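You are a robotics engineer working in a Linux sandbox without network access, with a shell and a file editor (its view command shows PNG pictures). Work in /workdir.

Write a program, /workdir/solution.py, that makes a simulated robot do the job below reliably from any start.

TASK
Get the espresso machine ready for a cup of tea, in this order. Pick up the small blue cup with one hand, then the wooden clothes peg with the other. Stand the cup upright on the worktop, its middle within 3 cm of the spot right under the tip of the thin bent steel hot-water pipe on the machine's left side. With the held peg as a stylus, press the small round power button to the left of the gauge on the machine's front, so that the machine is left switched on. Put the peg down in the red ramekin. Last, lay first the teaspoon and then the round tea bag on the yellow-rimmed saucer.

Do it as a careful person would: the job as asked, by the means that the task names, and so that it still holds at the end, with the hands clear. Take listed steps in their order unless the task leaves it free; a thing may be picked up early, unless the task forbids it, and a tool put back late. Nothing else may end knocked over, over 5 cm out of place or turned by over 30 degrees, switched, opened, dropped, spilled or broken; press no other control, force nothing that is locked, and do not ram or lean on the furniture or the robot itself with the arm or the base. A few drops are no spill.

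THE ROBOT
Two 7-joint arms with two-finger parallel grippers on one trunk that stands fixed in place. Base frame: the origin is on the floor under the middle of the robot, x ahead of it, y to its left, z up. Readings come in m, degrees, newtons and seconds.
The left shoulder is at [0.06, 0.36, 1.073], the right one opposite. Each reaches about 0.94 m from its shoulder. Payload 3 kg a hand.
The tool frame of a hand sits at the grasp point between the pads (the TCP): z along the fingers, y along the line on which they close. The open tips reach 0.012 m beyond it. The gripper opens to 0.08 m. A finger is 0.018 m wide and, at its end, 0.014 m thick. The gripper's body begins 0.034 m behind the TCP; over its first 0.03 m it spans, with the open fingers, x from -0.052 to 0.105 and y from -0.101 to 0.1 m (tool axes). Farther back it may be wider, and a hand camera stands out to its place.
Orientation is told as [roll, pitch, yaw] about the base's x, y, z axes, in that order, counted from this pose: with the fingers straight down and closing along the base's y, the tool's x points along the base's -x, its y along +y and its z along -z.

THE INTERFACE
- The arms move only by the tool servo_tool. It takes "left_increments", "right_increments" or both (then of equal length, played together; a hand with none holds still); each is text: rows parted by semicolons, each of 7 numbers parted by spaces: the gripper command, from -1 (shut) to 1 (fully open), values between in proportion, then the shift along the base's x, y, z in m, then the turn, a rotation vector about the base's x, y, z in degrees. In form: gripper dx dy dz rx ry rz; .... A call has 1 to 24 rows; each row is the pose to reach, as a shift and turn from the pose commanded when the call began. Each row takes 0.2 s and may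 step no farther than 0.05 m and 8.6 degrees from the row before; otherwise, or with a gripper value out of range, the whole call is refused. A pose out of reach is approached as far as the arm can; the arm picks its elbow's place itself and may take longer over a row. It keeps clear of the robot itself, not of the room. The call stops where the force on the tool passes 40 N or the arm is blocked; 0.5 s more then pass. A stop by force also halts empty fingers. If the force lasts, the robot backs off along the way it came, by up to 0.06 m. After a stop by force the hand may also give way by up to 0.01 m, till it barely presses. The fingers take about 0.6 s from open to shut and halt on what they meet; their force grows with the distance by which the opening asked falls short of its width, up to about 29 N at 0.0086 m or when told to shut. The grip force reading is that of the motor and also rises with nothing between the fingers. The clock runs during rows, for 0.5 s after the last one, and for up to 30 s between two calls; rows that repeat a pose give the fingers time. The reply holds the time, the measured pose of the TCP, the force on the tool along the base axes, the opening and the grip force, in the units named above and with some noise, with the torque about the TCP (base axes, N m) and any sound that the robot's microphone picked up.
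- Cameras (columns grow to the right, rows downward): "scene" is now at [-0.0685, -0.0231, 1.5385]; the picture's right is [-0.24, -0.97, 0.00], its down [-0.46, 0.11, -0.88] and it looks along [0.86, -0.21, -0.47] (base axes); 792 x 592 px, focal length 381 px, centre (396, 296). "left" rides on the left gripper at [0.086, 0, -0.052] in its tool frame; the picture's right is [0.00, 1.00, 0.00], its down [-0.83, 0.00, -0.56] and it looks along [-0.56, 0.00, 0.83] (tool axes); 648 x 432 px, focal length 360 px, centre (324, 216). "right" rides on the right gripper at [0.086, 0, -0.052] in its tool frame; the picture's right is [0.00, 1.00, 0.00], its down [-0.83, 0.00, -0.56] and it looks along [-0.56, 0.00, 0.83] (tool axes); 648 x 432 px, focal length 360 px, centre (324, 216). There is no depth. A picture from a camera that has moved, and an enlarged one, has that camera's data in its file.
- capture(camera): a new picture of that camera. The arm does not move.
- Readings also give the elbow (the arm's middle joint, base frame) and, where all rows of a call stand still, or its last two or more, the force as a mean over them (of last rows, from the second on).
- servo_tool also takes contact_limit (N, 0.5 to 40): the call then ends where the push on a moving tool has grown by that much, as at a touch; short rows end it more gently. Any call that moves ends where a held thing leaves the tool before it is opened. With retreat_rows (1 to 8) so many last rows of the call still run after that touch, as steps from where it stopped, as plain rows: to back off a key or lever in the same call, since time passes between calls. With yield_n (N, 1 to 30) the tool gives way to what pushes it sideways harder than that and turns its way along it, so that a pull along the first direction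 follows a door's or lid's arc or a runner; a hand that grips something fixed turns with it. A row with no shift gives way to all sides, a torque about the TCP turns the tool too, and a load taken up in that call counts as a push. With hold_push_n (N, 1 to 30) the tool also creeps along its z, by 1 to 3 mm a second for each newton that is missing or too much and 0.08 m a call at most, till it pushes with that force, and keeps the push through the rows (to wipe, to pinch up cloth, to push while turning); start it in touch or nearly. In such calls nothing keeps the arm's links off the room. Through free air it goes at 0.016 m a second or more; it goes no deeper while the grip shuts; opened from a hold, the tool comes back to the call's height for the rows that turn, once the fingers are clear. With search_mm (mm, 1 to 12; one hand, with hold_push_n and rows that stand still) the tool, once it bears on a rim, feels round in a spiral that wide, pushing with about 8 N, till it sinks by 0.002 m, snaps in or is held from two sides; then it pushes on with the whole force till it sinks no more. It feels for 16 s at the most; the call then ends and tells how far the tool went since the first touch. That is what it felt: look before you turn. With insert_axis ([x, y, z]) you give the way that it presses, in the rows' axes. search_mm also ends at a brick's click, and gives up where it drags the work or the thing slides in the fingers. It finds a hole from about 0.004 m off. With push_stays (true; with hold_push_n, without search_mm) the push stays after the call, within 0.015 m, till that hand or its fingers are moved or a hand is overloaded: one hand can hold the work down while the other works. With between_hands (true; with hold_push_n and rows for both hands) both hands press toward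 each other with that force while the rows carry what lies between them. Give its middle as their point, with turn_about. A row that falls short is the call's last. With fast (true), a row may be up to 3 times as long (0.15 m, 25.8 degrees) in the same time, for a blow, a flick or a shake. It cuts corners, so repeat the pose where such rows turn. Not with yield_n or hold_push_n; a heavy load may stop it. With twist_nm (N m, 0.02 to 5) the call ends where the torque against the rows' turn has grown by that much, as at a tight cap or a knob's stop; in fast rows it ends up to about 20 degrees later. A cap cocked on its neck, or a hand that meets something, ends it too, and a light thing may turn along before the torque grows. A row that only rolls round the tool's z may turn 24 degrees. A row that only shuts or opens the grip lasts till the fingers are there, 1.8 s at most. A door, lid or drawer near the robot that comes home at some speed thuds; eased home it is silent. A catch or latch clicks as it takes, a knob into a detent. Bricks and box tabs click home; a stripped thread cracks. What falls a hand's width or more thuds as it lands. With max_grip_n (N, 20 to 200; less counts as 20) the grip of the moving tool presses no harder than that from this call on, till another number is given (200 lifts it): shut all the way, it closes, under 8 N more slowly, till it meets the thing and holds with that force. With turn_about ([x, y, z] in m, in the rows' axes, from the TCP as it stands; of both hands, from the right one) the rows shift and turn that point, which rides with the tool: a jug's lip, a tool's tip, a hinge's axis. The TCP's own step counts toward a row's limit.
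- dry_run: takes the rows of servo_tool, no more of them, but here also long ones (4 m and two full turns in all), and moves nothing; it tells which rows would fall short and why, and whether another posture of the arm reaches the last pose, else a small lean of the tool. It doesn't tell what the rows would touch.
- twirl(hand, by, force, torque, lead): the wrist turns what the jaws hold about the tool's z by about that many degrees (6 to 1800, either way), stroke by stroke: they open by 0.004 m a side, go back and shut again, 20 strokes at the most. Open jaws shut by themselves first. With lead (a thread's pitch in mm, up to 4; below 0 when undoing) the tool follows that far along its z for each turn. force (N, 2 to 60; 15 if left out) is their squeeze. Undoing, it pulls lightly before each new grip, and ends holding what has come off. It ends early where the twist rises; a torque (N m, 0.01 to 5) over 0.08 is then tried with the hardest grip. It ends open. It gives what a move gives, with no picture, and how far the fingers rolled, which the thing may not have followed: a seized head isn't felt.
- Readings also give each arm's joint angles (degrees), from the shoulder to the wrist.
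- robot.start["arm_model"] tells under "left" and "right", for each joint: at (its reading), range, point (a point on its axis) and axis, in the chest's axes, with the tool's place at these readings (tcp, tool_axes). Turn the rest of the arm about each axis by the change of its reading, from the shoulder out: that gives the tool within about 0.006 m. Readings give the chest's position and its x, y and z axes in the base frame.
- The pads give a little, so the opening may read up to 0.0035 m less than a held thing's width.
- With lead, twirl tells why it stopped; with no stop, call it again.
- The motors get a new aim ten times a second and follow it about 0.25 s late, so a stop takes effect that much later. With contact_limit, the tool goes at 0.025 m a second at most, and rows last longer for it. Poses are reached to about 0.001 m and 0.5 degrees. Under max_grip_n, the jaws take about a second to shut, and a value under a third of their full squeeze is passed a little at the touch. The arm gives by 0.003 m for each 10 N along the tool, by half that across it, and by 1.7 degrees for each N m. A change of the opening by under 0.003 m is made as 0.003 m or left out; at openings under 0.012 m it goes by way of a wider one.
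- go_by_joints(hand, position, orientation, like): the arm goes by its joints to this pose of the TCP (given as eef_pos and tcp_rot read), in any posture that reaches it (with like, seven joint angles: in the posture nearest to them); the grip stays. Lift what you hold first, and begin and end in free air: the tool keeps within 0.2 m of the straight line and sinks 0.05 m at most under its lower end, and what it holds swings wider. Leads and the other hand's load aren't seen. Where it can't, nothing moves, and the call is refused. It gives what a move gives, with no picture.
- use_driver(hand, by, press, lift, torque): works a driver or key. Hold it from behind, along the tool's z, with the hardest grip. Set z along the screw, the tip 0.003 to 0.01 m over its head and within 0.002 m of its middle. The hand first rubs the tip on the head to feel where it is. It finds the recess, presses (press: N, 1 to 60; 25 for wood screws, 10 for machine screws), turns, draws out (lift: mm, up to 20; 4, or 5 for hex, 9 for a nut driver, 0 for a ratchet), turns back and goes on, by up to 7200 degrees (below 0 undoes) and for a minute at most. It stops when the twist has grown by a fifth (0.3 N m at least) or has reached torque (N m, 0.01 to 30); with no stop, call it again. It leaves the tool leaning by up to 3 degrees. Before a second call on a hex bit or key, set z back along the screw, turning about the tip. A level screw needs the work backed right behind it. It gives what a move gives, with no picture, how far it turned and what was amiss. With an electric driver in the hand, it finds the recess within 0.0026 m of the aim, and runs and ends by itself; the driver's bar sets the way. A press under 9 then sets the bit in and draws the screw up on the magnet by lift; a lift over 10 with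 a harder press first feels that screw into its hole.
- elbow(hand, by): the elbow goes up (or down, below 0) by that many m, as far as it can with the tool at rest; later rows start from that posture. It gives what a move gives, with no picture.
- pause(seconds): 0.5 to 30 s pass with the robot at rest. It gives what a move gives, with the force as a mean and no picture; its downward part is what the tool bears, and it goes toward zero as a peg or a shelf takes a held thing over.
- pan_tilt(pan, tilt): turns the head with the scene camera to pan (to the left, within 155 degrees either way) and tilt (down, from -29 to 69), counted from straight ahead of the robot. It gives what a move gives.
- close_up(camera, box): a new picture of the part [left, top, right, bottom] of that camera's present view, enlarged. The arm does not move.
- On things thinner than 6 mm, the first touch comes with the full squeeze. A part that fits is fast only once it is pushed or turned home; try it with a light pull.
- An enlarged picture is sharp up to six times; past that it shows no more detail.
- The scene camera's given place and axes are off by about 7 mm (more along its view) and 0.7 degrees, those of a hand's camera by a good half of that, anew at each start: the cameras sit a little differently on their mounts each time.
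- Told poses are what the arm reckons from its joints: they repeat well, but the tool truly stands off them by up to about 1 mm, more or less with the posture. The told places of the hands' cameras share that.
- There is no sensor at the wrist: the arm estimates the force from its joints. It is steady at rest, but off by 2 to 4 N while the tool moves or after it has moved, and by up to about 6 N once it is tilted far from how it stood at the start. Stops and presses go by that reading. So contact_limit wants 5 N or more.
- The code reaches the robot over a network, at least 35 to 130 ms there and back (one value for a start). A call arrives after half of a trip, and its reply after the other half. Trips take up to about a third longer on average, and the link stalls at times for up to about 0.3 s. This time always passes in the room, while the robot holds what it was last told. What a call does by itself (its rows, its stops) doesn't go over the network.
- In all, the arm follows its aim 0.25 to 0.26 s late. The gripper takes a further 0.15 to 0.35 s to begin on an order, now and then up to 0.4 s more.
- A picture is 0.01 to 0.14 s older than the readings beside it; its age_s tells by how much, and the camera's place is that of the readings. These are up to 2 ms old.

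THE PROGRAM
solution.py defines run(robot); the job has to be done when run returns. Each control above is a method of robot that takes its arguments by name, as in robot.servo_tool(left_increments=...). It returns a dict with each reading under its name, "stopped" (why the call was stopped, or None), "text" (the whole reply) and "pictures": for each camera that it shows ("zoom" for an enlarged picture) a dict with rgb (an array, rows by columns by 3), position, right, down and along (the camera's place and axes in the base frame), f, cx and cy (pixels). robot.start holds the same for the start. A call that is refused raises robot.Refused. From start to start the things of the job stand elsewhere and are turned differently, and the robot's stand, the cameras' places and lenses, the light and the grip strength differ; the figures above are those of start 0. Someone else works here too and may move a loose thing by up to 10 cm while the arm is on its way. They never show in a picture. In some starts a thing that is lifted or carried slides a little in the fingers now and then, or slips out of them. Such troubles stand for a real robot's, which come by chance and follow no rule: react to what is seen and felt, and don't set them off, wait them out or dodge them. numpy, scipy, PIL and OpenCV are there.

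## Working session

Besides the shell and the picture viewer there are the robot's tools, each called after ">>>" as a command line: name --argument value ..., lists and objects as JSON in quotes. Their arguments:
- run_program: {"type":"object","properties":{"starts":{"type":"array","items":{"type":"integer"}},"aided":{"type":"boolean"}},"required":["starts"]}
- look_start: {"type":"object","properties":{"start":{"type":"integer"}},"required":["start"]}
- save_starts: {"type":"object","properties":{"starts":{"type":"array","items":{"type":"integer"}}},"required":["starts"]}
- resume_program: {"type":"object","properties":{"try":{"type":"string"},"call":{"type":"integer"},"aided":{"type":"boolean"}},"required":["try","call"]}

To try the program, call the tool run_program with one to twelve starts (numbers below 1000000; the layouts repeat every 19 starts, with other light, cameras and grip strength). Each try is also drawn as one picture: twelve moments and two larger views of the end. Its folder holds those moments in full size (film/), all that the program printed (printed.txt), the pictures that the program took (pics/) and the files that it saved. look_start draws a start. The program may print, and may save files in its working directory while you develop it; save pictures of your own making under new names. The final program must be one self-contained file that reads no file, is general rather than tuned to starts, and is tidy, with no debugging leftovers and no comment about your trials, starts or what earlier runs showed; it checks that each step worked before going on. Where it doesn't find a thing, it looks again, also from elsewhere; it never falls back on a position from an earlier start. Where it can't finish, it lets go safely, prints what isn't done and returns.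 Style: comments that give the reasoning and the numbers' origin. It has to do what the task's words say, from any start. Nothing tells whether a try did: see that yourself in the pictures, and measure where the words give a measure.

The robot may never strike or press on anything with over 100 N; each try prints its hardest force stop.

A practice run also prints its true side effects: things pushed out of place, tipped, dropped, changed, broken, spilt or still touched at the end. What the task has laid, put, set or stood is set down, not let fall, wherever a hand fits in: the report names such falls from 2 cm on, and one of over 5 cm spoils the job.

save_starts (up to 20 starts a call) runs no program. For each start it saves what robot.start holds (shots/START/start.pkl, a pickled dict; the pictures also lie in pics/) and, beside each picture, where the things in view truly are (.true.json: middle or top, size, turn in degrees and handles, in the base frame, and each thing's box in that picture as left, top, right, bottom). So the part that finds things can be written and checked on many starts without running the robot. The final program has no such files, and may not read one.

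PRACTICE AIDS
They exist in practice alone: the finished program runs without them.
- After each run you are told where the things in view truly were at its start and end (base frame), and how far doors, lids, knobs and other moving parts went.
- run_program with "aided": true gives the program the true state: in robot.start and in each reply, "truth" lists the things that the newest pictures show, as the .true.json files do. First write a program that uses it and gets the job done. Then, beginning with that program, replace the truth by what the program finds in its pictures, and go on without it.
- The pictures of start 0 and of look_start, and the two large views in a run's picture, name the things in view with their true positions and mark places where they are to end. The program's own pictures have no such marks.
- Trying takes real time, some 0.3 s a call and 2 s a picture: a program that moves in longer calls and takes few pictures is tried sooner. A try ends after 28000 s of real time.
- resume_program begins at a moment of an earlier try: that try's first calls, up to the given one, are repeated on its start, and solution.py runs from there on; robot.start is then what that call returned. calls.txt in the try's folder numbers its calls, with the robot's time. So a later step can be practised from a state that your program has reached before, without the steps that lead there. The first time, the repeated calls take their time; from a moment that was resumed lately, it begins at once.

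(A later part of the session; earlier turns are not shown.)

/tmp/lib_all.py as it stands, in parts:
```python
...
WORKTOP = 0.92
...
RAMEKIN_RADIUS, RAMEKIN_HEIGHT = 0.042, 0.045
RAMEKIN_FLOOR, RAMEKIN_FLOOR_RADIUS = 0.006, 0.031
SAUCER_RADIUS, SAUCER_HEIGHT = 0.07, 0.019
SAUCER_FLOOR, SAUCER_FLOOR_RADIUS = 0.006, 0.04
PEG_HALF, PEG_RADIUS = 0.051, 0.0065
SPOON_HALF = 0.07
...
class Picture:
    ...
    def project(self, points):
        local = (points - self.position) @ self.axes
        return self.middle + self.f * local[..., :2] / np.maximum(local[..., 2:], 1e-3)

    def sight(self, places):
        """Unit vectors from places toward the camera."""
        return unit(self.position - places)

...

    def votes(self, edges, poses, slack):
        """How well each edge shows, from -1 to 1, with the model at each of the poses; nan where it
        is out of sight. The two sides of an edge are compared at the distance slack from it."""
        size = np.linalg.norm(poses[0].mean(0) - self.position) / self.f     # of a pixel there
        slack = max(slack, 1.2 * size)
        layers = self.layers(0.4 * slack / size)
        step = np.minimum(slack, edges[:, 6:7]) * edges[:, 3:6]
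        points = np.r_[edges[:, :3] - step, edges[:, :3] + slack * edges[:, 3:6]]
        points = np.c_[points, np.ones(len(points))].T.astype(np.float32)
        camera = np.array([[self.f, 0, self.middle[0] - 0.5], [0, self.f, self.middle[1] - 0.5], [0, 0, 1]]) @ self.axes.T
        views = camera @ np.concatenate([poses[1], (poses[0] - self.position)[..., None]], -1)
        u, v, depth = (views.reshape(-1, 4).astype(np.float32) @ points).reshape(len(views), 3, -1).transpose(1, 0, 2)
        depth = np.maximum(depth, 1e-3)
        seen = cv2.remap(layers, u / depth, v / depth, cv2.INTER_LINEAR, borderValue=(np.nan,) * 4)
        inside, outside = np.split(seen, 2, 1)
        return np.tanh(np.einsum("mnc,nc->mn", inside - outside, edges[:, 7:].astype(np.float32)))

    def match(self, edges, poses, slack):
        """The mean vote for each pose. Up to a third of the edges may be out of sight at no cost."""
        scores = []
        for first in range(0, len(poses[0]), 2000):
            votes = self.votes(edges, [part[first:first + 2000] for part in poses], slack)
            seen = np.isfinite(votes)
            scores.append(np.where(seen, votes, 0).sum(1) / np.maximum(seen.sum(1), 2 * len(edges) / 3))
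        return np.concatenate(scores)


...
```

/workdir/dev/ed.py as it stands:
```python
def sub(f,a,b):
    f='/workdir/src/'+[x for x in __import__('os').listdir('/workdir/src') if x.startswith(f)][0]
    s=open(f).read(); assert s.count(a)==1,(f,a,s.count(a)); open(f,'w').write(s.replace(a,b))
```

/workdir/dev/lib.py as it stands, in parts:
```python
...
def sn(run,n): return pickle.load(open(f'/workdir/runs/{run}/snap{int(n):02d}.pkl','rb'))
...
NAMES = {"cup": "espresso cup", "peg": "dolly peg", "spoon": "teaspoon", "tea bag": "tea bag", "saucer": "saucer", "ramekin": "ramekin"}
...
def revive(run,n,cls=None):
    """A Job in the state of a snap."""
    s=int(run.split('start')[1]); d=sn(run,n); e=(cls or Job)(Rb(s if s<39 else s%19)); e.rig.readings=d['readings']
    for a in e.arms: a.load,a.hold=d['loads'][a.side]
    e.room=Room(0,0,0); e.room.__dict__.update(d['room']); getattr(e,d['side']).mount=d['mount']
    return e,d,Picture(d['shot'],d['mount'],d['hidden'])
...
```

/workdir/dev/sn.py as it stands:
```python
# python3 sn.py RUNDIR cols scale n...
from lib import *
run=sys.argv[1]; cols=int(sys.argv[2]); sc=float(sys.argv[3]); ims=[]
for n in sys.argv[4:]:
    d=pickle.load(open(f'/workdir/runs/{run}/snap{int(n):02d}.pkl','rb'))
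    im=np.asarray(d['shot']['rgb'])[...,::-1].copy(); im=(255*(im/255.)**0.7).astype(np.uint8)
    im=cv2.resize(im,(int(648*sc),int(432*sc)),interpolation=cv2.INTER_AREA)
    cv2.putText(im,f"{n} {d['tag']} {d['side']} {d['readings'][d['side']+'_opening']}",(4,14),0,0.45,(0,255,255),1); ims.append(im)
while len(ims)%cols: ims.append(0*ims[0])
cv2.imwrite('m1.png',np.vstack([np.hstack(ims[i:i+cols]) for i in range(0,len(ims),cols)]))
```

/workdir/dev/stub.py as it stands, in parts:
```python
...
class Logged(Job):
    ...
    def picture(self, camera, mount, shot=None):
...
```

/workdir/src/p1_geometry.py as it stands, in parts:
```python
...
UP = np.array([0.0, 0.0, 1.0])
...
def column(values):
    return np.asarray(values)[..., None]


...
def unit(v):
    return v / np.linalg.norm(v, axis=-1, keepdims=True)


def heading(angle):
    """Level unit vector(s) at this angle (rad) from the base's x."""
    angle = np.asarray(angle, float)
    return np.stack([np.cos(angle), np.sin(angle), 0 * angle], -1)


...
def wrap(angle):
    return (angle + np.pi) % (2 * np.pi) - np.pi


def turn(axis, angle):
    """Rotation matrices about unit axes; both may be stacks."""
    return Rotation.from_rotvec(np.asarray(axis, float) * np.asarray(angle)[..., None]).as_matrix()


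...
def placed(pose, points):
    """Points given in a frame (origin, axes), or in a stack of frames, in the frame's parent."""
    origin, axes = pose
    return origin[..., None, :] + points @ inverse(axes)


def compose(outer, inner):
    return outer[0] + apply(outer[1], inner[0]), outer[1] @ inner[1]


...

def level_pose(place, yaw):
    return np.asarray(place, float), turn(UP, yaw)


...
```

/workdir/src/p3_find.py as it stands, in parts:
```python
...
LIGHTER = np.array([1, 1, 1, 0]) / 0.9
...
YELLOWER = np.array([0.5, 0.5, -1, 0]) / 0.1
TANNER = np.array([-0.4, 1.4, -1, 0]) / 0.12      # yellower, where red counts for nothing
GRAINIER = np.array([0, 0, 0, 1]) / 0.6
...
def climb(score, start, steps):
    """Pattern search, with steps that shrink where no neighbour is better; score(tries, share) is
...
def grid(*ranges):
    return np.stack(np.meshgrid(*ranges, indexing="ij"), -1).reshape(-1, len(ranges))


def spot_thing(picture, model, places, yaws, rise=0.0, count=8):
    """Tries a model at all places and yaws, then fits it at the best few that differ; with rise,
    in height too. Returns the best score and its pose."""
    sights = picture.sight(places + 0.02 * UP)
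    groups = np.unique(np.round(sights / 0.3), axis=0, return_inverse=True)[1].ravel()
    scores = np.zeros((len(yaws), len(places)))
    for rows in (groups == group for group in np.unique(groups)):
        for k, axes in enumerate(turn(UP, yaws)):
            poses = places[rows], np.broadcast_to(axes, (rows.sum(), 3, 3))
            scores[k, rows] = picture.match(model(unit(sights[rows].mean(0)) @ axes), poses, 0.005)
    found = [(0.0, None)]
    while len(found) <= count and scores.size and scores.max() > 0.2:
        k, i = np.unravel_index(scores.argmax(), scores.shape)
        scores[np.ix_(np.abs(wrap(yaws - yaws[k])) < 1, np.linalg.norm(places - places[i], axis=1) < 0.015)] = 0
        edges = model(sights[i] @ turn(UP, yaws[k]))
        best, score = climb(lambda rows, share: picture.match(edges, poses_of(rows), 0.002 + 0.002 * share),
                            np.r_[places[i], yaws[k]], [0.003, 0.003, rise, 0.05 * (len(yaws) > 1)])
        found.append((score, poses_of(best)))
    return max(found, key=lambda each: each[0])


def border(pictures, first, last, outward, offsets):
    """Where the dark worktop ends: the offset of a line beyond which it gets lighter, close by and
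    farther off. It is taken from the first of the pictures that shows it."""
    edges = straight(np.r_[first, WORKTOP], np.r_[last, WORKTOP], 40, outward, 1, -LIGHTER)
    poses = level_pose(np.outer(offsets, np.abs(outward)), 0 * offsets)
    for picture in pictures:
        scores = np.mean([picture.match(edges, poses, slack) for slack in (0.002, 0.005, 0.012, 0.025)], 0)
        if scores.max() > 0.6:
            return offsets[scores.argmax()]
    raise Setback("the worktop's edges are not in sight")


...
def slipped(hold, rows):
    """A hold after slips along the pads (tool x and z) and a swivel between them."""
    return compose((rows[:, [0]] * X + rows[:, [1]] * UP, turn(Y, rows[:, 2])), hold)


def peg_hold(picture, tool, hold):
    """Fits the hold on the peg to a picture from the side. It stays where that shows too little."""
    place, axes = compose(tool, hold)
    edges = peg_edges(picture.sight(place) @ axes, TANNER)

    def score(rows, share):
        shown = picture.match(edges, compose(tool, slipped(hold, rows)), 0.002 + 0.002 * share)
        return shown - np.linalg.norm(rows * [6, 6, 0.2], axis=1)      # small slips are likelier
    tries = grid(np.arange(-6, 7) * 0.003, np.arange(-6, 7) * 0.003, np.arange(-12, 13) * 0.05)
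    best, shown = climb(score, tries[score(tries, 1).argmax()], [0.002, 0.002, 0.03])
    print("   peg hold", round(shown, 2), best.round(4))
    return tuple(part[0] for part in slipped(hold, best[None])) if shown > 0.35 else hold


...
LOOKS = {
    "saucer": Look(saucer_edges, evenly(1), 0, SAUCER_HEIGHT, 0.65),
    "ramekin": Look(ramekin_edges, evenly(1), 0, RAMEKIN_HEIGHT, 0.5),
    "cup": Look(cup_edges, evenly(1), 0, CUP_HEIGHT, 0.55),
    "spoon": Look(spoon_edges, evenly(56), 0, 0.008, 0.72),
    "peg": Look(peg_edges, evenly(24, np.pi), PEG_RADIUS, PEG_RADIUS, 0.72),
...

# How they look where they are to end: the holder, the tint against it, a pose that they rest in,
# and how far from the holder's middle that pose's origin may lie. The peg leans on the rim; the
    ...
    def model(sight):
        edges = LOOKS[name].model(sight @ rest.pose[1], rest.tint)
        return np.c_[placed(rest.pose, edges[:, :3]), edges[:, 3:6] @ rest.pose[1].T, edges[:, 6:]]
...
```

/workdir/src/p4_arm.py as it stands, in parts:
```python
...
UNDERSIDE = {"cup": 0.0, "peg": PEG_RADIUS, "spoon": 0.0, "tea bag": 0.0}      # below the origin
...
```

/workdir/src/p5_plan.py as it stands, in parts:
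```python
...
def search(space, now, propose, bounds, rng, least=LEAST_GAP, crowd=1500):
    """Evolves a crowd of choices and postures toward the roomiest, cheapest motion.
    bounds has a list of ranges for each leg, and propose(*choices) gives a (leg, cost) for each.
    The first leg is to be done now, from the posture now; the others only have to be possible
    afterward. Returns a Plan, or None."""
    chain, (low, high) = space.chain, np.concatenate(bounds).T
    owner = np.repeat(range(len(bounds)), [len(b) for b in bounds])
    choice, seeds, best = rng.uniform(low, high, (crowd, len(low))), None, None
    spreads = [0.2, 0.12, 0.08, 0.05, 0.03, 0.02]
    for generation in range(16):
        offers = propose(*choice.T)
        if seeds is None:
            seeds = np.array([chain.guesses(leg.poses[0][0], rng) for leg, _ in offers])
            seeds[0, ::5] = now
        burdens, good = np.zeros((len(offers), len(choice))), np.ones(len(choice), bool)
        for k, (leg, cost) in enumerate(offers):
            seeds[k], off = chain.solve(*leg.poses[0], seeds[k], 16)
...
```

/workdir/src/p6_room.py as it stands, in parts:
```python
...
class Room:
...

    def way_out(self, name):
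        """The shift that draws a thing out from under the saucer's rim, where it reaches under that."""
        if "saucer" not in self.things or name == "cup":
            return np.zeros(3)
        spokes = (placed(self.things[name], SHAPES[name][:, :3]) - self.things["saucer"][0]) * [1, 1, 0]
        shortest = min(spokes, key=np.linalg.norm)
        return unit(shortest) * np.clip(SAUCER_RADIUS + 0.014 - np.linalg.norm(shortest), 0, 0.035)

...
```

>>> run_program --starts '[39,45,46,47,49,50]' --aided true

```text
start 39: the program ran to its end; ended at 199 s after 112 calls; force stops 0; side effects: none; picture: runs/011_start39/film.png
truly, at the start (base frame, m): espresso cup middle [0.699, -0.11, 0.949], turned 0.0 degrees; dolly peg middle [0.6, 0.149, 0.926], turned 0.0 degrees; hot water spout spot top [0.777, 0.066, 0.92], turned 0.0 degrees; espresso power button middle [0.824, -0.02, 1.203], slid to -0.0 (shut 0.0, open 0.003); ramekin middle [0.57, 0.02, 0.943], turned 0.0 degrees; teaspoon middle [0.72, -0.24, 0.927], turned 0.0 degrees; saucer middle [0.59, -0.23, 0.929], turned 0.0 degrees; tea bag middle [0.56, -0.12, 0.925]; fridge door middle [0.511, 0.574, 1.486], turned to 0.0 degrees (shut 0.0, open 100.0)
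truly, at the end (base frame, m): espresso cup middle [0.784, 0.07, 0.949], turned 20.0 degrees; dolly peg middle [0.561, 0.006, 0.959], turned -32.0 degrees; hot water spout spot top [0.777, 0.066, 0.92], turned 0.0 degrees; espresso power button middle [0.824, -0.02, 1.203], slid to -0.0 (shut 0.0, open 0.003); ramekin middle [0.57, 0.02, 0.943], turned 0.0 degrees; teaspoon middle [0.609, -0.231, 0.94], turned 153.0 degrees; saucer middle [0.59, -0.23, 0.929], turned 0.0 degrees; tea bag middle [0.577, -0.256, 0.933]; fridge door middle [0.511, 0.574, 1.486], turned to 0.0 degrees (shut 0.0, open 100.0)
truly, parts that move: espresso power button slides from 0 (shut) to 3 (open) mm: -0 at the start, -0 to 2.7 on the way, -0 at the end; fridge door turns from 0 (shut) to 100 (open) degrees: 0 at the start, 0 to 0 on the way, 0 at the end; brew button slides from 0 (shut) to 3 (open) mm: -0 at the start, -0 to -0 on the way, -0 at the end; hot water dial turns from 0 (shut) to 90 (open) degrees: 0 at the start, 0 to 0 on the way, 0 at the end; group head clamp slides from 0 (shut) to 9 (open) mm: 0 at the start, 0 to 0 on the way, 0 at the end; kettle lid turns from 0 (shut) to 82 (open) degrees: -0 at the start, -0 to -0 on the way, -0 at the end; kettle switch turns from 0 (shut) to 14 (open) degrees: 0 at the start, 0 to 0 on the way, 0 at the end; cutlery top drawer slides from 0 (shut) to 420 (open) mm: 0 at the start, 0 to 0 on the way, 0 at the end
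stopped 59 stopped in row 3 (left hand): the force on the tool changed by as much as was asked; the commanded pose now lies on the
TRUE hold off spoon tool mm [ 0.9 -2.5 -3.8] 92 open 0.0018
All done.
cpu 28

start 45: the program ran to its end; ended at 233 s after 131 calls; force stops 0; side effects: none; picture: runs/011_start45/film.png
truly, at the start (base frame, m): espresso cup middle [0.679, -0.106, 0.949], turned 0.0 degrees; dolly peg middle [0.656, 0.101, 0.926], turned 30.0 degrees; hot water spout spot top [0.777, 0.066, 0.92], turned 0.0 degrees; espresso power button middle [0.824, -0.02, 1.203], slid to -0.0 (shut 0.0, open 0.003); ramekin middle [0.527, 0.104, 0.943], turned -107.0 degrees; teaspoon middle [0.773, -0.248, 0.927], turned 78.0 degrees; saucer middle [0.59, -0.23, 0.929], turned 0.0 degrees; tea bag middle [0.56, -0.12, 0.925]; fridge door middle [0.511, 0.574, 1.486], turned to 0.0 degrees (shut 0.0, open 100.0)
truly, at the end (base frame, m): espresso cup middle [0.783, 0.069, 0.949], turned 12.0 degrees; dolly peg middle [0.518, 0.096, 0.957], turned -55.0 degrees; hot water spout spot top [0.777, 0.066, 0.92], turned 0.0 degrees; espresso power button middle [0.824, -0.02, 1.203], slid to -0.0 (shut 0.0, open 0.003); ramekin middle [0.527, 0.104, 0.943], turned -107.0 degrees; teaspoon middle [0.612, -0.224, 0.94], turned 155.0 degrees; saucer middle [0.59, -0.23, 0.929], turned 0.0 degrees; tea bag middle [0.576, -0.258, 0.933]; fridge door middle [0.511, 0.574, 1.486], turned to 0.0 degrees (shut 0.0, open 100.0)
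truly, parts that move: espresso power button slides from 0 (shut) to 3 (open) mm: -0 at the start, -0 to 2.4 on the way, -0 at the end; fridge door turns from 0 (shut) to 100 (open) degrees: 0 at the start, 0 to 0 on the way, 0 at the end; brew button slides from 0 (shut) to 3 (open) mm: -0 at the start, -0 to -0 on the way, -0 at the end; hot water dial turns from 0 (shut) to 90 (open) degrees: 0 at the start, 0 to 0 on the way, 0 at the end; group head clamp slides from 0 (shut) to 9 (open) mm: 0 at the start, 0 to 0 on the way, 0 at the end; kettle lid turns from 0 (shut) to 82 (open) degrees: -0 at the start, -0 to -0 on the way, -0 at the end; kettle switch turns from 0 (shut) to 14 (open) degrees: 0 at the start, 0 to 0 on the way, 0 at the end; cutlery top drawer slides from 0 (shut) to 420 (open) mm: 0 at the start, 0 to 0 on the way, 0 at the end
stopped 36 stopped in row 1 (right hand): the force on the tool changed by as much as was asked; the commanded pose now lies on th
Setback: the machine is still off.
TRUE hold off peg tool mm [2.3 0.1 7.2] 41 open 0.0132
again [0.00795247] [0.49046777] [0.00000001] 2
stopped 78 stopped in row 3 (left hand): the force on the tool changed by as much as was asked; the commanded pose now lies on the
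All done.
cpu 30

start 46: the program ran to its end; ended at 191 s after 109 calls; force stops 0; side effects: none; picture: runs/011_start46/film.png
truly, at the start (base frame, m): espresso cup middle [0.665, 0.058, 0.949], turned 0.0 degrees; dolly peg middle [0.648, 0.21, 0.926], turned -121.0 degrees; hot water spout spot top [0.777, 0.166, 0.92], turned 0.0 degrees; espresso power button middle [0.824, 0.08, 1.203], slid to -0.0 (shut 0.0, open 0.003); ramekin middle [0.526, 0.163, 0.943], turned 96.0 degrees; teaspoon middle [0.763, -0.133, 0.927], turned 105.0 degrees; saucer middle [0.553, -0.149, 0.929], turned -82.0 degrees; tea bag middle [0.56, -0.02, 0.925]; fridge door middle [0.511, 0.674, 1.486], turned to 0.0 degrees (shut 0.0, open 100.0)
truly, at the end (base frame, m): espresso cup middle [0.776, 0.173, 0.949], turned 48.0 degrees; dolly peg middle [0.512, 0.161, 0.959], turned 89.0 degrees; hot water spout spot top [0.777, 0.166, 0.92], turned 0.0 degrees; espresso power button middle [0.824, 0.08, 1.203], slid to -0.0 (shut 0.0, open 0.003); ramekin middle [0.526, 0.163, 0.943], turned 96.0 degrees; teaspoon middle [0.576, -0.145, 0.94], turned 152.0 degrees; saucer middle [0.553, -0.149, 0.929], turned -81.0 degrees; tea bag middle [0.545, -0.177, 0.933]
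truly, parts that move: espresso power button slides from 0 (shut) to 3 (open) mm: -0 at the start, -0 to 2.4 on the way, -0 at the end; fridge door turns from 0 (shut) to 100 (open) degrees: 0 at the start, 0 to 0 on the way, 0 at the end; hot water dial turns from 0 (shut) to 90 (open) degrees: 0 at the start, 0 to 0 on the way, 0 at the end; group head clamp slides from 0 (shut) to 9 (open) mm: 0 at the start, 0 to 0 on the way, 0 at the end; kettle lid turns from 0 (shut) to 82 (open) degrees: -0 at the start, -0 to -0 on the way, -0 at the end; brew button slides from 0 (shut) to 3 (open) mm: -0 at the start, -0 to -0 on the way, -0 at the end; kettle switch turns from 0 (shut) to 14 (open) degrees: 0 at the start, 0 to 0 on the way, 0 at the end; cutlery top drawer slides from 0 (shut) to 420 (open) mm: 0 at the start, 0 to 0 on the way, 0 at the end
stopped 33 stopped in row 1 (right hand): the force on the tool changed by as much as was asked; the commanded pose now lies on th
All done.
cpu 27

start 47: the program ran to its end; ended at 213 s after 114 calls; force stops 0; side effects: none; picture: runs/011_start47/film.png
truly, at the start (base frame, m): espresso cup middle [0.786, -0.218, 0.949], turned 0.0 degrees; dolly peg middle [0.734, 0.217, 0.926], turned 163.0 degrees; hot water spout spot top [0.827, 0.116, 0.92], turned 0.0 degrees; ramekin middle [0.572, 0.146, 0.943], turned 87.0 degrees; teaspoon middle [0.816, -0.141, 0.927], turned -176.0 degrees; saucer middle [0.64, -0.18, 0.929], turned 0.0 degrees; tea bag middle [0.61, -0.07, 0.925]
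truly, at the end (base frame, m): espresso cup middle [0.831, 0.124, 0.949], turned 58.0 degrees; dolly peg middle [0.563, 0.156, 0.959], turned 47.0 degrees; hot water spout spot top [0.827, 0.116, 0.92], turned 0.0 degrees; ramekin middle [0.572, 0.146, 0.943], turned 87.0 degrees; teaspoon middle [0.664, -0.176, 0.94], turned 155.0 degrees; saucer middle [0.64, -0.18, 0.929], turned 0.0 degrees; tea bag middle [0.622, -0.206, 0.933]
truly, parts that move: hot water dial turns from 0 (shut) to 90 (open) degrees: 0 at the start, 0 to 0 on the way, 0 at the end; group head clamp slides from 0 (shut) to 9 (open) mm: 0 at the start, 0 to 0 on the way, 0 at the end; kettle lid turns from 0 (shut) to 82 (open) degrees: -0 at the start, -0 to -0 on the way, -0 at the end; espresso power button slides from 0 (shut) to 3 (open) mm: -0 at the start, -0 to 2.9 on the way, -0 at the end; brew button slides from 0 (shut) to 3 (open) mm: -0 at the start, -0 to -0 on the way, -0 at the end; cutlery top drawer slides from 0 (shut) to 420 (open) mm: 0 at the start, 0 to 0 on the way, 0 at the end; kettle switch turns from 0 (shut) to 14 (open) degrees: 0 at the start, 0 to 0 on the way, 0 at the end; far hob knob turns from 0 (shut) to 160 (open) degrees: 0 at the start, 0 to 0 on the way, 0 at the end
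All done.
cpu 28

start 49: the program ran to its end; ended at 184 s after 102 calls; force stops 0; side effects: none; picture: runs/011_start49/film.png
truly, at the start (base frame, m): espresso cup middle [0.749, -0.06, 0.949], turned 0.0 degrees; dolly peg middle [0.65, 0.199, 0.926], turned 0.0 degrees; hot water spout spot top [0.827, 0.116, 0.92], turned 0.0 degrees; espresso power button middle [0.874, 0.03, 1.203], slid to -0.0 (shut 0.0, open 0.003); ramekin middle [0.62, 0.07, 0.943], turned 0.0 degrees; teaspoon middle [0.77, -0.19, 0.927], turned 0.0 degrees; saucer middle [0.64, -0.18, 0.929], turned 0.0 degrees; tea bag middle [0.61, -0.07, 0.925]
truly, at the end (base frame, m): espresso cup middle [0.834, 0.121, 0.949], turned 35.0 degrees; dolly peg middle [0.608, 0.062, 0.958], turned -64.0 degrees; hot water spout spot top [0.827, 0.116, 0.92], turned 0.0 degrees; ramekin middle [0.62, 0.07, 0.943], turned 0.0 degrees; teaspoon middle [0.621, -0.183, 0.94], turned 32.0 degrees; saucer middle [0.64, -0.18, 0.929], turned 0.0 degrees; tea bag middle [0.659, -0.2, 0.933]
truly, parts that move: espresso power button slides from 0 (shut) to 3 (open) mm: -0 at the start, -0 to 1.7 on the way, -0 at the end; hot water dial turns from 0 (shut) to 90 (open) degrees: 0 at the start, 0 to 0 on the way, 0 at the end; group head clamp slides from 0 (shut) to 9 (open) mm: 0 at the start, 0 to 0 on the way, 0 at the end; kettle lid turns from 0 (shut) to 82 (open) degrees: -0 at the start, -0 to -0 on the way, -0 at the end; brew button slides from 0 (shut) to 3 (open) mm: -0 at the start, -0 to -0 on the way, -0 at the end; cutlery top drawer slides from 0 (shut) to 420 (open) mm: 0 at the start, 0 to 0 on the way, 0 at the end; kettle switch turns from 0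 (shut) to 14 (open) degrees: 0 at the start, 0 to 0 on the way, 0 at the end; far hob knob turns from 0 (shut) to 160 (open) degrees: 0 at the start, 0 to 0 on the way, 0 at the end
TRUE hold off peg tool mm [0.9 0.3 4.2] 53 open 0.0131
again [0.03581986] [0.77077802] [0.00000001] 2
All done.
cpu 28

start 50: the program ran to its end; ended at 206 s after 98 calls; force stops 0; side effects: teaspoon was dropped, not set down; teaspoon was let fall 5 cm into its place; picture: runs/011_start50/film.png
truly, at the start (base frame, m): espresso cup middle [0.713, -0.166, 0.949], turned 0.0 degrees; dolly peg middle [0.702, 0.076, 0.926], turned 50.0 degrees; hot water spout spot top [0.827, 0.016, 0.92], turned 0.0 degrees; espresso power button middle [0.874, -0.07, 1.203], slid to -0.0 (shut 0.0, open 0.003); ramekin middle [0.65, -0.038, 0.943], turned -176.0 degrees; teaspoon middle [0.808, -0.266, 0.927], turned 84.0 degrees; saucer middle [0.64, -0.28, 0.929], turned 0.0 degrees; tea bag middle [0.61, -0.17, 0.925]; fridge door middle [0.561, 0.524, 1.486], turned to 0.0 degrees (shut 0.0, open 100.0)
truly, at the end (base frame, m): espresso cup middle [0.825, 0.022, 0.949], turned 58.0 degrees; dolly peg middle [0.661, -0.054, 0.96], turned 34.0 degrees; hot water spout spot top [0.827, 0.016, 0.92], turned 0.0 degrees; espresso power button middle [0.874, -0.07, 1.203], slid to -0.0 (shut 0.0, open 0.003); ramekin middle [0.65, -0.038, 0.943], turned -176.0 degrees; teaspoon middle [0.698, -0.309, 0.937], turned 37.0 degrees; saucer middle [0.64, -0.28, 0.929], turned 0.0 degrees; tea bag middle [0.61, -0.17, 0.925]; fridge door middle [0.561, 0.524, 1.486], turned to 0.0 degrees (shut 0.0, open 100.0)
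truly, parts that move: espresso power button slides from 0 (shut) to 3 (open) mm: -0 at the start, -0 to 1.9 on the way, -0 at the end; fridge door turns from 0 (shut) to 100 (open) degrees: 0 at the start, 0 to 0 on the way, 0 at the end; hot water dial turns from 0 (shut) to 90 (open) degrees: 0 at the start, 0 to 0 on the way, 0 at the end; group head clamp slides from 0 (shut) to 9 (open) mm: 0 at the start, 0 to 0 on the way, 0 at the end; kettle lid turns from 0 (shut) to 82 (open) degrees: -0 at the start, -0 to -0 on the way, -0 at the end; brew button slides from 0 (shut) to 3 (open) mm: -0 at the start, -0 to -0 on the way, -0 at the end; kettle switch turns from 0 (shut) to 14 (open) degrees: 0 at the start, 0 to 0 on the way, 0 at the end; cutlery top drawer slides from 0 (shut) to 420 (open) mm: 0 at the start, 0 to 0 on the way, 0 at the end
stopped 71 stopped (right hand): the held thing left the tool; the commanded pose is now the measured one
Setback: the spoon slipped out of the fingers.
TRUE moved spoon [ 0.808 -0.266  0.927] [0.698, -0.309, 0.937] 17
Setback: the spoon is nowhere to be seen.
glance ('spoon',) sau 0.90 3mm | ram 0.84 2mm | cup 0.91 3mm | spo* 0.85 15mm 11d WRONG | tea 1.00 1mm 1.8s
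Setback: the right arm finds no way to take the spoon.
Setback: the right arm finds no way to take the spoon.
Setback: the right arm finds no way to take the spoon.
Setback: the right arm finds no way to take the spoon.
Setback: the right arm finds no way to take the spoon.
Setback: the right arm finds no way to take the spoon.
Not done: lay the teaspoon on the saucer; lay the tea bag on the saucer; put the peg in the ramekin; stand the cup under the pipe.
cpu 109
```

```bash
cd /workdir/dev; sed -n '/take the spoon/,$p' ../runs/011_start50/log.txt | cut -c1-190 | head -50; sed -n '64,74p' ../runs/011_start50/calls.txt; sed -n '/press the button/,/DONE switch/p' ../runs/011_start45/log.txt | cut -c1-150; python3 sn.py 011_start50 3 0.75 12 13 14 15 16 17
```

```text
  plan right take the spoon [ 0.006 -0.143 -0.003  0.022  0.984  0.002  0.846  0.086] gap 0.0267 q [ 24.  51. -24.  65.  11.  69. -78.] 1.6s
 snap 13 call 65 t 123.8 right ['approach', 'take']
   glance ('spoon',) sau 0.48 - | sau* 0.48 - | ram* 0.19 - | spo 1.00 2mm -0d | tea* 0.30 - 0.2s
  took spoon 0.005
  plan right put the spoon down [0.837 0.317] gap 0.0422 q [ 27.  16. -17. 116.  -1.  55. -38.] 0.6s
   stopped 71 stopped (right hand): the held thing left the tool; the commanded pose is now the measured one
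Setback: the spoon slipped out of the fingers.
 snap 14 call 73 t 136.4 right ['rests', 'deliver']
   TRUE moved spoon [ 0.808 -0.266  0.927] [0.698, -0.309, 0.937] 17
   glance ('saucer',) sau 0.98 0mm | ram 0.28 - | ram* 0.27 - | tea 1.00 1mm 0.1s
   resting spoon 0.27 0.038
 snap 15 call 75 t 138.9 right ['rests', 'deliver']
   glance ('saucer',) sau 0.97 0mm | ram* 0.19 - | tea 0.99 1mm 0.1s
   resting spoon 0.28 0.039
 snap 16 call 77 t 141.2 right ['rests', 'deliver']
   glance ('saucer',) sau 0.99 0mm | ram 0.45 - | ram* 0.45 - | tea 1.00 1mm 0.2s
   resting spoon 0.27 0.036
 snap 17 call 79 t 143.5 right ['locate', 'take']
   glance ('spoon',) sau 0.99 0mm | ram 0.64 2mm | cup 0.41 - | cup* 0.41 - | spo* 0.62 - | tea 1.00 2mm 1.5s
 snap 18 call 82 t 150.8 right ['locate', 'take']
   glance ('spoon',) sau 0.94 1mm | ram 0.72 1mm | cup 0.95 3mm | spo* 0.56 - | tea 1.00 0mm 1.5s
 snap 19 call 85 t 157.5 right ['locate', 'take']
   glance ('spoon',) sau 0.98 1mm | ram 0.74 3mm | cup* 0.25 - | spo* 0.56 - | tea 1.00 1mm 1.5s
 snap 20 call 87 t 161.2 right ['locate', 'take']
   glance ('spoon',) sau 0.91 2mm | ram 0.82 2mm | cup 0.81 4mm | spo* 0.51 - | tea 1.00 1mm 1.6s
Setback: the spoon is nowhere to be seen.
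 snap 21 call 88 t 161.2 right ['rests', 'deliver']
   glance ('saucer',) sau 0.89 1mm | ram 0.81 2mm | cup 0.80 3mm | tea 1.00 1mm 0.1s
   resting spoon 0.37 0.02
 snap 22 call 90 t 165.4 right ['rests', 'deliver']
   glance ('saucer',) sau 0.98 1mm | tea 1.00 1mm 0.1s
   resting spoon 0.21 0.038
 snap 23 call 92 t 167.7 right ['rests', 'deliver']
   glance ('saucer',) sau 0.99 0mm | ram 0.85 3mm | cup* 0.19 - | tea 1.00 2mm 0.2s
   resting spoon 0.28 0.039
 snap 24 call 94 t 170.4 right ['locate', 'take']
   glance ('spoon',) sau 0.99 1mm | ram 0.51 3mm | cup* 0.30 - | spo* 0.66 - | tea 1.00 1mm 1.7s
 snap 25 call 97 t 177.8 right ['locate', 'take']
   glance ('spoon',) sau 0.90 3mm | ram 0.84 2mm | cup 0.91 3mm | spo* 0.85 15mm 11d WRONG | tea 1.00 1mm 1.8s
Setback: the right arm finds no way to take the spoon.
Setback: the right arm finds no way to take the spoon.
Setback: the right arm finds no way to take the spoon.
Setback: the right arm finds no way to take the spoon.
Setback: the right arm finds no way to take the spoon.
Setback: the right arm finds no way to take the spoon.
Not done: lay the teaspoon on the saucer; lay the tea bag on the saucer; put the peg in the ramekin; stand the cup under the pipe.
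64 123.8 s servo_tool
65 123.8 s capture
66 124.9 s servo_tool
67 127.6 s servo_tool
68 129.2 s servo_tool
69 131.0 s servo_tool
70 132.0 s servo_tool
71 134.6 s go_by_joints
72 136.4 s servo_tool
73 136.4 s capture
74 138.9 s go_by_joints
  plan left press the button [-0.065  0.049 -1.386] gap 0.0208 q [  67.   41.  -46.   73.  126.   15. -187.] 0.4s
 snap 8 call 47 t 100.8 right ['see_machine', 'see_machine']
   panel 0.94
   machine err [0.  0.4 0. ] 0.1
   peg hold 0.61 [-0.0008  0.0012 -0.0631]
   press -0.004 0.6 None
   press -0.002 0.5 None
   press 0.0 2.1 None
   heard 52 click
   press 0.002 0.6 click
 snap 9 call 54 t 107.7 right ['see_machine', 'see_machine']
   panel 0.94
   machine err [-0.1  0.4  0. ] 0.1
   peg hold 0.58 [ 0.     -0.0001  0.0206]
   lamp -1.0
Setback: the machine is still off.
  plan left press the button [-0.034  0.011 -1.34 ] gap 0.0286 q [  71.   43.  -52.   75.  120.   16. -179.] 0.5s
 snap 10 call 57 t 111.1 right ['see_machine', 'see_machine']
   panel 0.95
   machine err [-0.2  0.3  0. ] 0.2
   peg hold 0.57 [-0.0001  0.0002 -0.0056]
   press -0.004 -2.6 None
   press -0.002 -2.0 None
   press 0.0 -0.5 None
   heard 62 click
   press 0.002 0.6 click
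 snap 11 call 64 t 117.8 right ['see_machine', 'see_machine']
   panel 0.95
   machine err [-0.2  0.3  0. ] 0.2
   peg hold 0.53 [-0.0014 -0.0008 -0.0169]
   lamp 1.0
DONE switch the machine on 117.8
```

View /workdir/dev/m1.png

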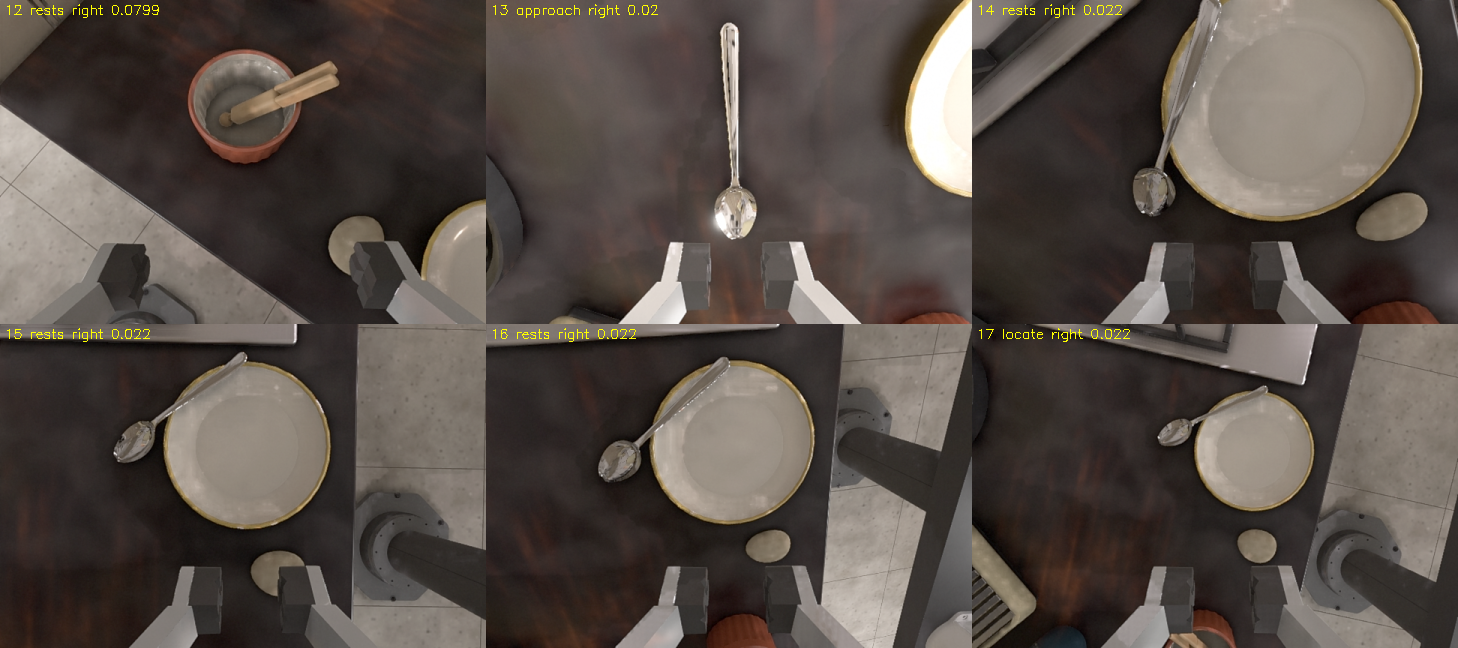

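```bash
cd /workdir/dev; cp -r ../src /tmp/src_v1; python3 - <<'E'
from ed import sub
import re
# geometry: fast level poses
sub('p1','''def level_pose(place, yaw):
    return np.asarray(place, float), turn(UP, yaw)
''','''def level_pose(place, yaw, rise=0.0):
    """The frame at place whose x points toward yaw and rises by that angle; its y stays level."""
    ahead, c, s = heading(yaw), column(np.cos(rise)), column(np.sin(rise))
    return np.asarray(place, float), np.stack([c * ahead + s * UP, heading(yaw + np.pi / 2), c * UP - s * ahead], -1)


def spread(a, b):
    """The level distance between places."""
    return np.hypot(a[..., 0] - b[..., 0], a[..., 1] - b[..., 1])
''')
sub('p5','spreads = [0.2','scatters = [0.2')
s=open('../src/p5_plan.py').read(); s=s.replace('spreads','scatters').replace('spread','scatter'); open('../src/p5_plan.py','w').write(s)
sub('p2','''    def votes(self, edges, poses, slack):''','''    def votes(self, edges, poses, slack, retint=None):''')
sub('p2','''is out of sight. The two sides of an edge are compared at the distance slack from it."""''','''is out of sight. The two sides of an edge are compared at the distance slack from it.
        retint(places, tints) may fit the tints to the places where the edges come to lie."""''')
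sub('p2','''        return np.tanh(np.einsum("mnc,nc->mn", inside - outside, edges[:, 7:].astype(np.float32)))''','''        tints = edges[:, 7:].astype(np.float32)
        tints = retint(placed(poses, edges[:, :3]), tints) if retint else tints
        return np.tanh(np.einsum("...c,...c", inside - outside, tints))''')
sub('p2','def match(self, edges, poses, slack):','def match(self, edges, poses, slack, retint=None):')
sub('p2','for part in poses], slack)','for part in poses], slack, retint)')
s=open('../src/p3_find.py').read()
a=s.index('def spot_thing'); b=s.index('def border')
s=s[:a]+'''def spot_thing(picture, model, places, yaws, rise=0.0, settle=poses_of, retint=None):
    """Tries a model at all places and yaws, then fits it at the best few that differ; with rise,
    in height too. settle gives the poses for rows of x, y, z, yaw. Returns the best score and pose."""
    sights = picture.sight(places + 0.02 * UP)
    groups = np.unique(np.round(sights / 0.3), axis=0, return_inverse=True)[1].ravel()
    scores = np.zeros((len(yaws), len(places)))
    for k, yaw in enumerate(yaws):
        for rows in (groups == group for group in np.unique(groups)):
            edges = model(unit(sights[rows].mean(0)) @ turn(UP, yaw))
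            scores[k, rows] = picture.match(edges, settle(np.insert(places[rows], 3, yaw, 1)), 0.005, retint)
    found = [(0.0, None)]
    while len(found) <= 8 and scores.size and scores.max() > 0.2:
        k, i = np.unravel_index(scores.argmax(), scores.shape)
        scores[np.ix_(np.abs(wrap(yaws - yaws[k])) < 1, spread(places, places[i]) < 0.015)] = 0
        edges = model(sights[i] @ turn(UP, yaws[k]))
        best, score = climb(lambda rows, share: picture.match(edges, settle(rows), 0.002 + 0.002 * share, retint),
                            np.r_[places[i], yaws[k]], [0.003, 0.003, rise, 0.05 * (len(yaws) > 1)])
        found.append((score, only(settle(best[None]))))
    return max(found, key=lambda each: each[0])


'''+s[b:]
s=s.replace('tuple(part[0] for part in slipped(hold, best[None]))','only(slipped(hold, best[None]))')
a=s.index('# How they look where they are to end')
s=s[:a]+'''# The things that go in or on a holder: their tint against its pale glaze, how far from its middle
# theirs may end, and the heights of their undersides at places along them, with where they balance.
Rest = namedtuple("Rest", "holder tint reach along under balance")
RESTS = {
    "peg": Rest("ramekin", TANNER, 0.028, np.linspace(-0.048, 0.048, 17), -PEG_RADIUS, 0),
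    "spoon": Rest("saucer", GRAINIER, 0.05, np.linspace(-0.07, 0.07, 15),
                  np.array([0, 2, 3, 5, 6, 8, 8, 9, 9, 10, 5, 1, 0, 2, 8]) / 1000, 0.01),
    "tea bag": Rest("saucer", YELLOWER - LIGHTER, 0.045, np.linspace(-0.02, 0.02, 5), np.array([3, 0, 0, 0, 3]) / 1000, 0),
}
'''
open('../src/p3_find.py','w').write(s)
sub('p1','''def compose(outer''','''def only(poses):
    return poses[0][0], poses[1][0]


def compose(outer''')
sub('p6','''    def way_out(self, name):''','''    def ground(self, places):
        """The height of what a thing can come to lie on: worktop, hob, saucer or ramekin."""
        height = np.where(places[..., 1] < self.hob, HOB_HEIGHT, 0)
        for name, (radii, heights) in PROFILES.items():
            if name in self.things:
                height = np.maximum(height, np.interp(spread(places, self.things[name][0]), radii, heights, right=0))
        return WORKTOP + height

    def settle(self, name, rows):
        """The poses in which a thing rests at rows of x, y, z, yaw: it tips so that its balance is lowest."""
        rest, rises = RESTS[name], np.linspace(-0.65, 0.65, 27)
        ahead, heights = heading(rows[:, 3]), np.zeros((len(rises), len(rows)))
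        for k, rise in enumerate(rises):
            ground = self.ground(rows[:, None, :3] + column(rest.along * np.cos(rise)) * ahead[:, None])
            heights[k] = (ground - rest.under / np.cos(rise) - rest.along * np.sin(rise)).max(1)
        best = (heights + column(rest.balance * np.sin(rises))).argmin(0)
        return level_pose(np.c_[rows[:, :2], heights[best, range(len(rows))]], rows[:, 3], rises[best])

    def raised(self, name):
        """Whether a thing lies on more than the worktop."""
        return self.things[name][0][2] > WORKTOP + UNDERSIDE[name] + 0.002

    def in_place(self, name):
        holder = self.things.get(RESTS[name].holder)
        return (name in self.things and holder is not None and self.raised(name)
                and spread(self.things[name][0], holder[0]) < RESTS[name].reach)

    def way_out(self, name):''')
sub('p6','''or name == "cup":
            return np.zeros(3)''','''or name == "cup" or self.raised(name):
            return np.zeros(3)''')
sub('p0','''PEG_HALF, PEG''','''HOB_HEIGHT = 0.008
PROFILES = {                          # the hollow things' heights at these radii
    "saucer": ([SAUCER_FLOOR_RADIUS, SAUCER_RADIUS], [SAUCER_FLOOR, 0.017]),
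    "ramekin": ([RAMEKIN_FLOOR_RADIUS, 0.036, RAMEKIN_RADIUS], [RAMEKIN_FLOOR, RAMEKIN_HEIGHT, RAMEKIN_HEIGHT]),
}
PEG_HALF, PEG''')
E
cat > t32.py <<'E'
# terrain finder on the saved snaps
from lib import *
ims=[]
for run in sys.argv[1:]:
    for f in sorted(glob.glob(f'/workdir/runs/{run}/snap*.pkl')):
        n=int(f[-6:-4]); d=sn(run,n)
        if d['tag'] not in('rests','locate'): continue
        e,d,P=revive(run,n); r=e.room
        for name in RESTS:
            t=d['truth'].get(NAMES[name]); h=d['truth'].get(RESTS[name].holder)
            if not h or not t or RESTS[name].holder not in r.things: continue
            c=np.array(h['centre'])
            if shown_ok:=((np.abs(P.project(c[None])[0]-[324,216])<[280,190]).all()):
                places=grid(np.arange(-25,26)*0.004,np.arange(-25,26)*0.004,[0])+[c[0],c[1],WORKTOP]; places=places[spread(places,c)<0.1]
                t0=time.time(); ret=lambda pl,tints: np.where(column(r.ground(pl))>WORKTOP,RESTS[name].tint,tints)
                sc,pose=spot_thing(P,LOOKS[name].model,places,LOOKS[name].yaws,settle=lambda rows:r.settle(name,rows),retint=ret); dt=time.time()-t0
                far=places[spread(places,np.array(t['centre']))>0.04]
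                sc2,p2=spot_thing(P,LOOKS[name].model,far,LOOKS[name].yaws,settle=lambda rows:r.settle(name,rows),retint=ret)
                on=spread(np.array(t['centre']),c)
                if pose: print(run,n,name,'off %.3f'%on,'%.2f'%sc,'err %.0f'%(1000*spread(pose[0],np.array(t['centre']))),'z',round(pose[0][2],3),t['centre'][2],'rise %.0f'%np.degrees(np.arcsin(pose[1][2,0])),t.get('tilt'),'| other %.2f'%sc2,p2 and '%.3f'%spread(p2[0],np.array(t['centre'])),'%.1fs'%dt,flush=True)
E
python3 t32.py 011_start50 > /tmp/a.txt & python3 t32.py 011_start39 011_start46 011_start47 >/tmp/b.txt; wait; cat /tmp/a.txt /tmp/b.txt | cut -c10-
```

```text
50 11 peg off 0.019 0.70 err 9 z 0.966 0.96 rise -37 39 | other 0.68 0.113 2.1s
50 12 peg off 0.019 0.69 err 2 z 0.963 0.96 rise -34 39 | other 0.64 0.030 2.0s
50 14 spoon off 0.065 0.83 err 2 z 0.929 0.937 rise -9 17 | other 0.65 0.110 5.0s
50 14 tea bag off 0.114 0.57 err 198 z 0.922 0.925 rise -9 None | other 0.57 0.198 0.4s
50 15 spoon off 0.065 0.73 err 4 z 0.927 0.937 rise -9 17 | other 0.51 0.105 3.9s
50 15 tea bag off 0.114 0.48 err 156 z 0.931 0.925 rise -37 None | other 0.48 0.156 0.3s
50 16 spoon off 0.065 0.70 err 2 z 0.929 0.937 rise -9 17 | other 0.52 0.120 4.2s
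50 16 tea bag off 0.114 0.61 err 198 z 0.92 0.925 rise 0 None | other 0.61 0.198 0.3s
50 17 spoon off 0.065 0.74 err 4 z 0.928 0.937 rise -9 17 | other 0.58 0.075 3.3s
50 17 tea bag off 0.114 0.52 err 161 z 0.92 0.925 rise 0 None | other 0.52 0.161 0.2s
50 18 peg off 0.019 0.69 err 4 z 0.963 0.96 rise -34 39 | other 0.64 0.039 1.6s
50 18 spoon off 0.065 0.65 err 8 z 0.928 0.937 rise -3 17 | other 0.61 0.035 5.5s
50 18 tea bag off 0.114 0.58 err 167 z 0.93 0.925 rise 37 None | other 0.58 0.167 0.3s
50 19 peg off 0.019 0.52 err 7 z 0.966 0.96 rise -37 39 | other 0.37 0.044 1.7s
50 19 spoon off 0.065 0.75 err 2 z 0.929 0.937 rise -9 17 | other 0.72 0.093 5.0s
50 19 tea bag off 0.114 0.58 err 190 z 0.925 0.925 rise -23 None | other 0.58 0.190 0.3s
50 20 peg off 0.019 0.58 err 2 z 0.961 0.96 rise -34 39 | other 0.39 0.042 2.3s
50 20 spoon off 0.065 0.78 err 5 z 0.927 0.937 rise -9 17 | other 0.72 0.059 4.5s
50 20 tea bag off 0.114 0.67 err 190 z 0.931 0.925 rise 37 None | other 0.67 0.190 0.3s
50 21 peg off 0.019 0.57 err 2 z 0.961 0.96 rise -34 39 | other 0.42 0.040 2.4s
50 21 spoon off 0.065 0.79 err 5 z 0.927 0.937 rise -9 17 | other 0.75 0.058 4.9s
50 21 tea bag off 0.114 0.63 err 190 z 0.931 0.925 rise 37 None | other 0.63 0.190 0.3s
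50 22 spoon off 0.065 0.75 err 4 z 0.927 0.937 rise -9 17 | other 0.60 0.085 3.7s
50 22 tea bag off 0.114 0.55 err 195 z 0.925 0.925 rise 23 None | other 0.55 0.195 0.3s
50 23 peg off 0.019 0.70 err 12 z 0.966 0.96 rise -37 39 | other 0.59 0.091 2.3s
50 23 spoon off 0.065 0.79 err 1 z 0.929 0.937 rise -9 17 | other 0.66 0.095 3.6s
50 23 tea bag off 0.114 0.60 err 198 z 0.928 0.925 rise -37 None | other 0.60 0.198 0.3s
50 24 spoon off 0.065 0.69 err 5 z 0.928 0.937 rise -9 17 | other 0.52 0.122 3.4s
50 24 tea bag off 0.114 0.56 err 196 z 0.925 0.925 rise 26 None | other 0.56 0.196 0.3s
50 25 peg off 0.019 0.79 err 41 z 0.956 0.96 rise 34 39 | other 0.79 0.041 1.6s
50 25 spoon off 0.065 0.76 err 6 z 0.927 0.937 rise -9 17 | other 0.62 0.057 4.8s
50 25 tea bag off 0.114 0.69 err 161 z 0.931 0.925 rise -37 None | other 0.69 0.161 0.2s
39 11 peg off 0.017 0.56 err 10 z 0.963 0.959 rise -34 37 | other 0.47 0.088 2.0s
39 12 peg off 0.017 0.74 err 4 z 0.96 0.959 rise -32 37 | other 0.61 0.034 2.0s
39 15 spoon off 0.019 0.65 err 1 z 0.931 0.94 rise -6 6 | other 0.58 0.090 4.4s
39 15 tea bag off 0.114 0.56 err 175 z 0.924 0.925 rise -20 None | other 0.56 0.175 0.3s
39 18 spoon off 0.019 0.62 err 54 z 0.928 0.94 rise -9 6 | other 0.62 0.054 4.4s
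39 18 tea bag off 0.029 0.73 err 2 z 0.926 0.933 rise 0 None | other 0.56 0.098 0.3s
39 19 spoon off 0.019 0.62 err 54 z 0.928 0.94 rise -9 6 | other 0.62 0.054 4.5s
39 19 tea bag off 0.029 0.74 err 3 z 0.926 0.933 rise -3 None | other 0.57 0.097 0.3s
39 20 spoon off 0.019 0.63 err 54 z 0.928 0.94 rise -9 6 | other 0.63 0.054 4.1s
39 20 tea bag off 0.029 0.71 err 3 z 0.926 0.933 rise -3 None | other 0.56 0.104 0.3s
39 21 peg off 0.017 0.73 err 3 z 0.961 0.959 rise -34 37 | other 0.65 0.029 2.3s
39 23 peg off 0.017 0.62 err 3 z 0.96 0.959 rise -32 37 | other 0.45 0.044 2.3s
46 11 peg off 0.014 0.61 err 22 z 0.972 0.959 rise 0 33 | other 0.47 0.031 1.9s
46 14 spoon off 0.023 0.67 err 51 z 0.927 0.94 rise -9 6 | other 0.67 0.051 5.7s
46 14 tea bag off 0.129 0.61 err 180 z 0.925 0.925 rise -23 None | other 0.61 0.180 0.3s
46 17 spoon off 0.023 0.63 err 57 z 0.927 0.94 rise -9 6 | other 0.63 0.057 4.9s
46 17 tea bag off 0.029 0.76 err 3 z 0.926 0.933 rise 0 None | other 0.54 0.091 0.5s
46 18 spoon off 0.023 0.66 err 57 z 0.927 0.94 rise -9 6 | other 0.66 0.057 5.7s
46 18 tea bag off 0.029 0.76 err 3 z 0.926 0.933 rise 0 None | other 0.55 0.078 0.4s
46 19 spoon off 0.023 0.67 err 57 z 0.927 0.94 rise -9 6 | other 0.67 0.057 4.9s
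46 19 tea bag off 0.029 0.76 err 3 z 0.926 0.933 rise 0 None | other 0.55 0.091 0.3s
46 20 peg off 0.014 0.58 err 63 z 0.926 0.959 rise 0 33 | other 0.58 0.063 2.0s
47 11 peg off 0.013 0.62 err 91 z 0.926 0.959 rise 0 33 | other 0.62 0.091 2.1s
47 14 spoon off 0.024 0.78 err 3 z 0.931 0.94 rise -6 6 | other 0.71 0.085 4.7s
47 14 tea bag off 0.114 0.57 err 181 z 0.925 0.925 rise 23 None | other 0.57 0.181 0.3s
47 17 spoon off 0.024 0.66 err 71 z 0.927 0.94 rise -9 6 | other 0.66 0.071 4.3s
47 17 tea bag off 0.032 0.69 err 2 z 0.926 0.933 rise 0 None | other 0.56 0.053 0.3s
47 18 spoon off 0.024 0.64 err 71 z 0.927 0.94 rise -9 6 | other 0.64 0.071 5.4s
47 18 tea bag off 0.032 0.66 err 2 z 0.926 0.933 rise 0 None | other 0.52 0.065 0.3s
47 19 spoon off 0.024 0.62 err 72 z 0.927 0.94 rise -9 6 | other 0.62 0.072 3.9s
47 19 tea bag off 0.032 0.65 err 2 z 0.926 0.933 rise 0 None | other 0.55 0.067 0.3s
47 20 peg off 0.013 0.72 err 1 z 0.959 0.959 rise 32 33 | other 0.57 0.075 1.6s
```

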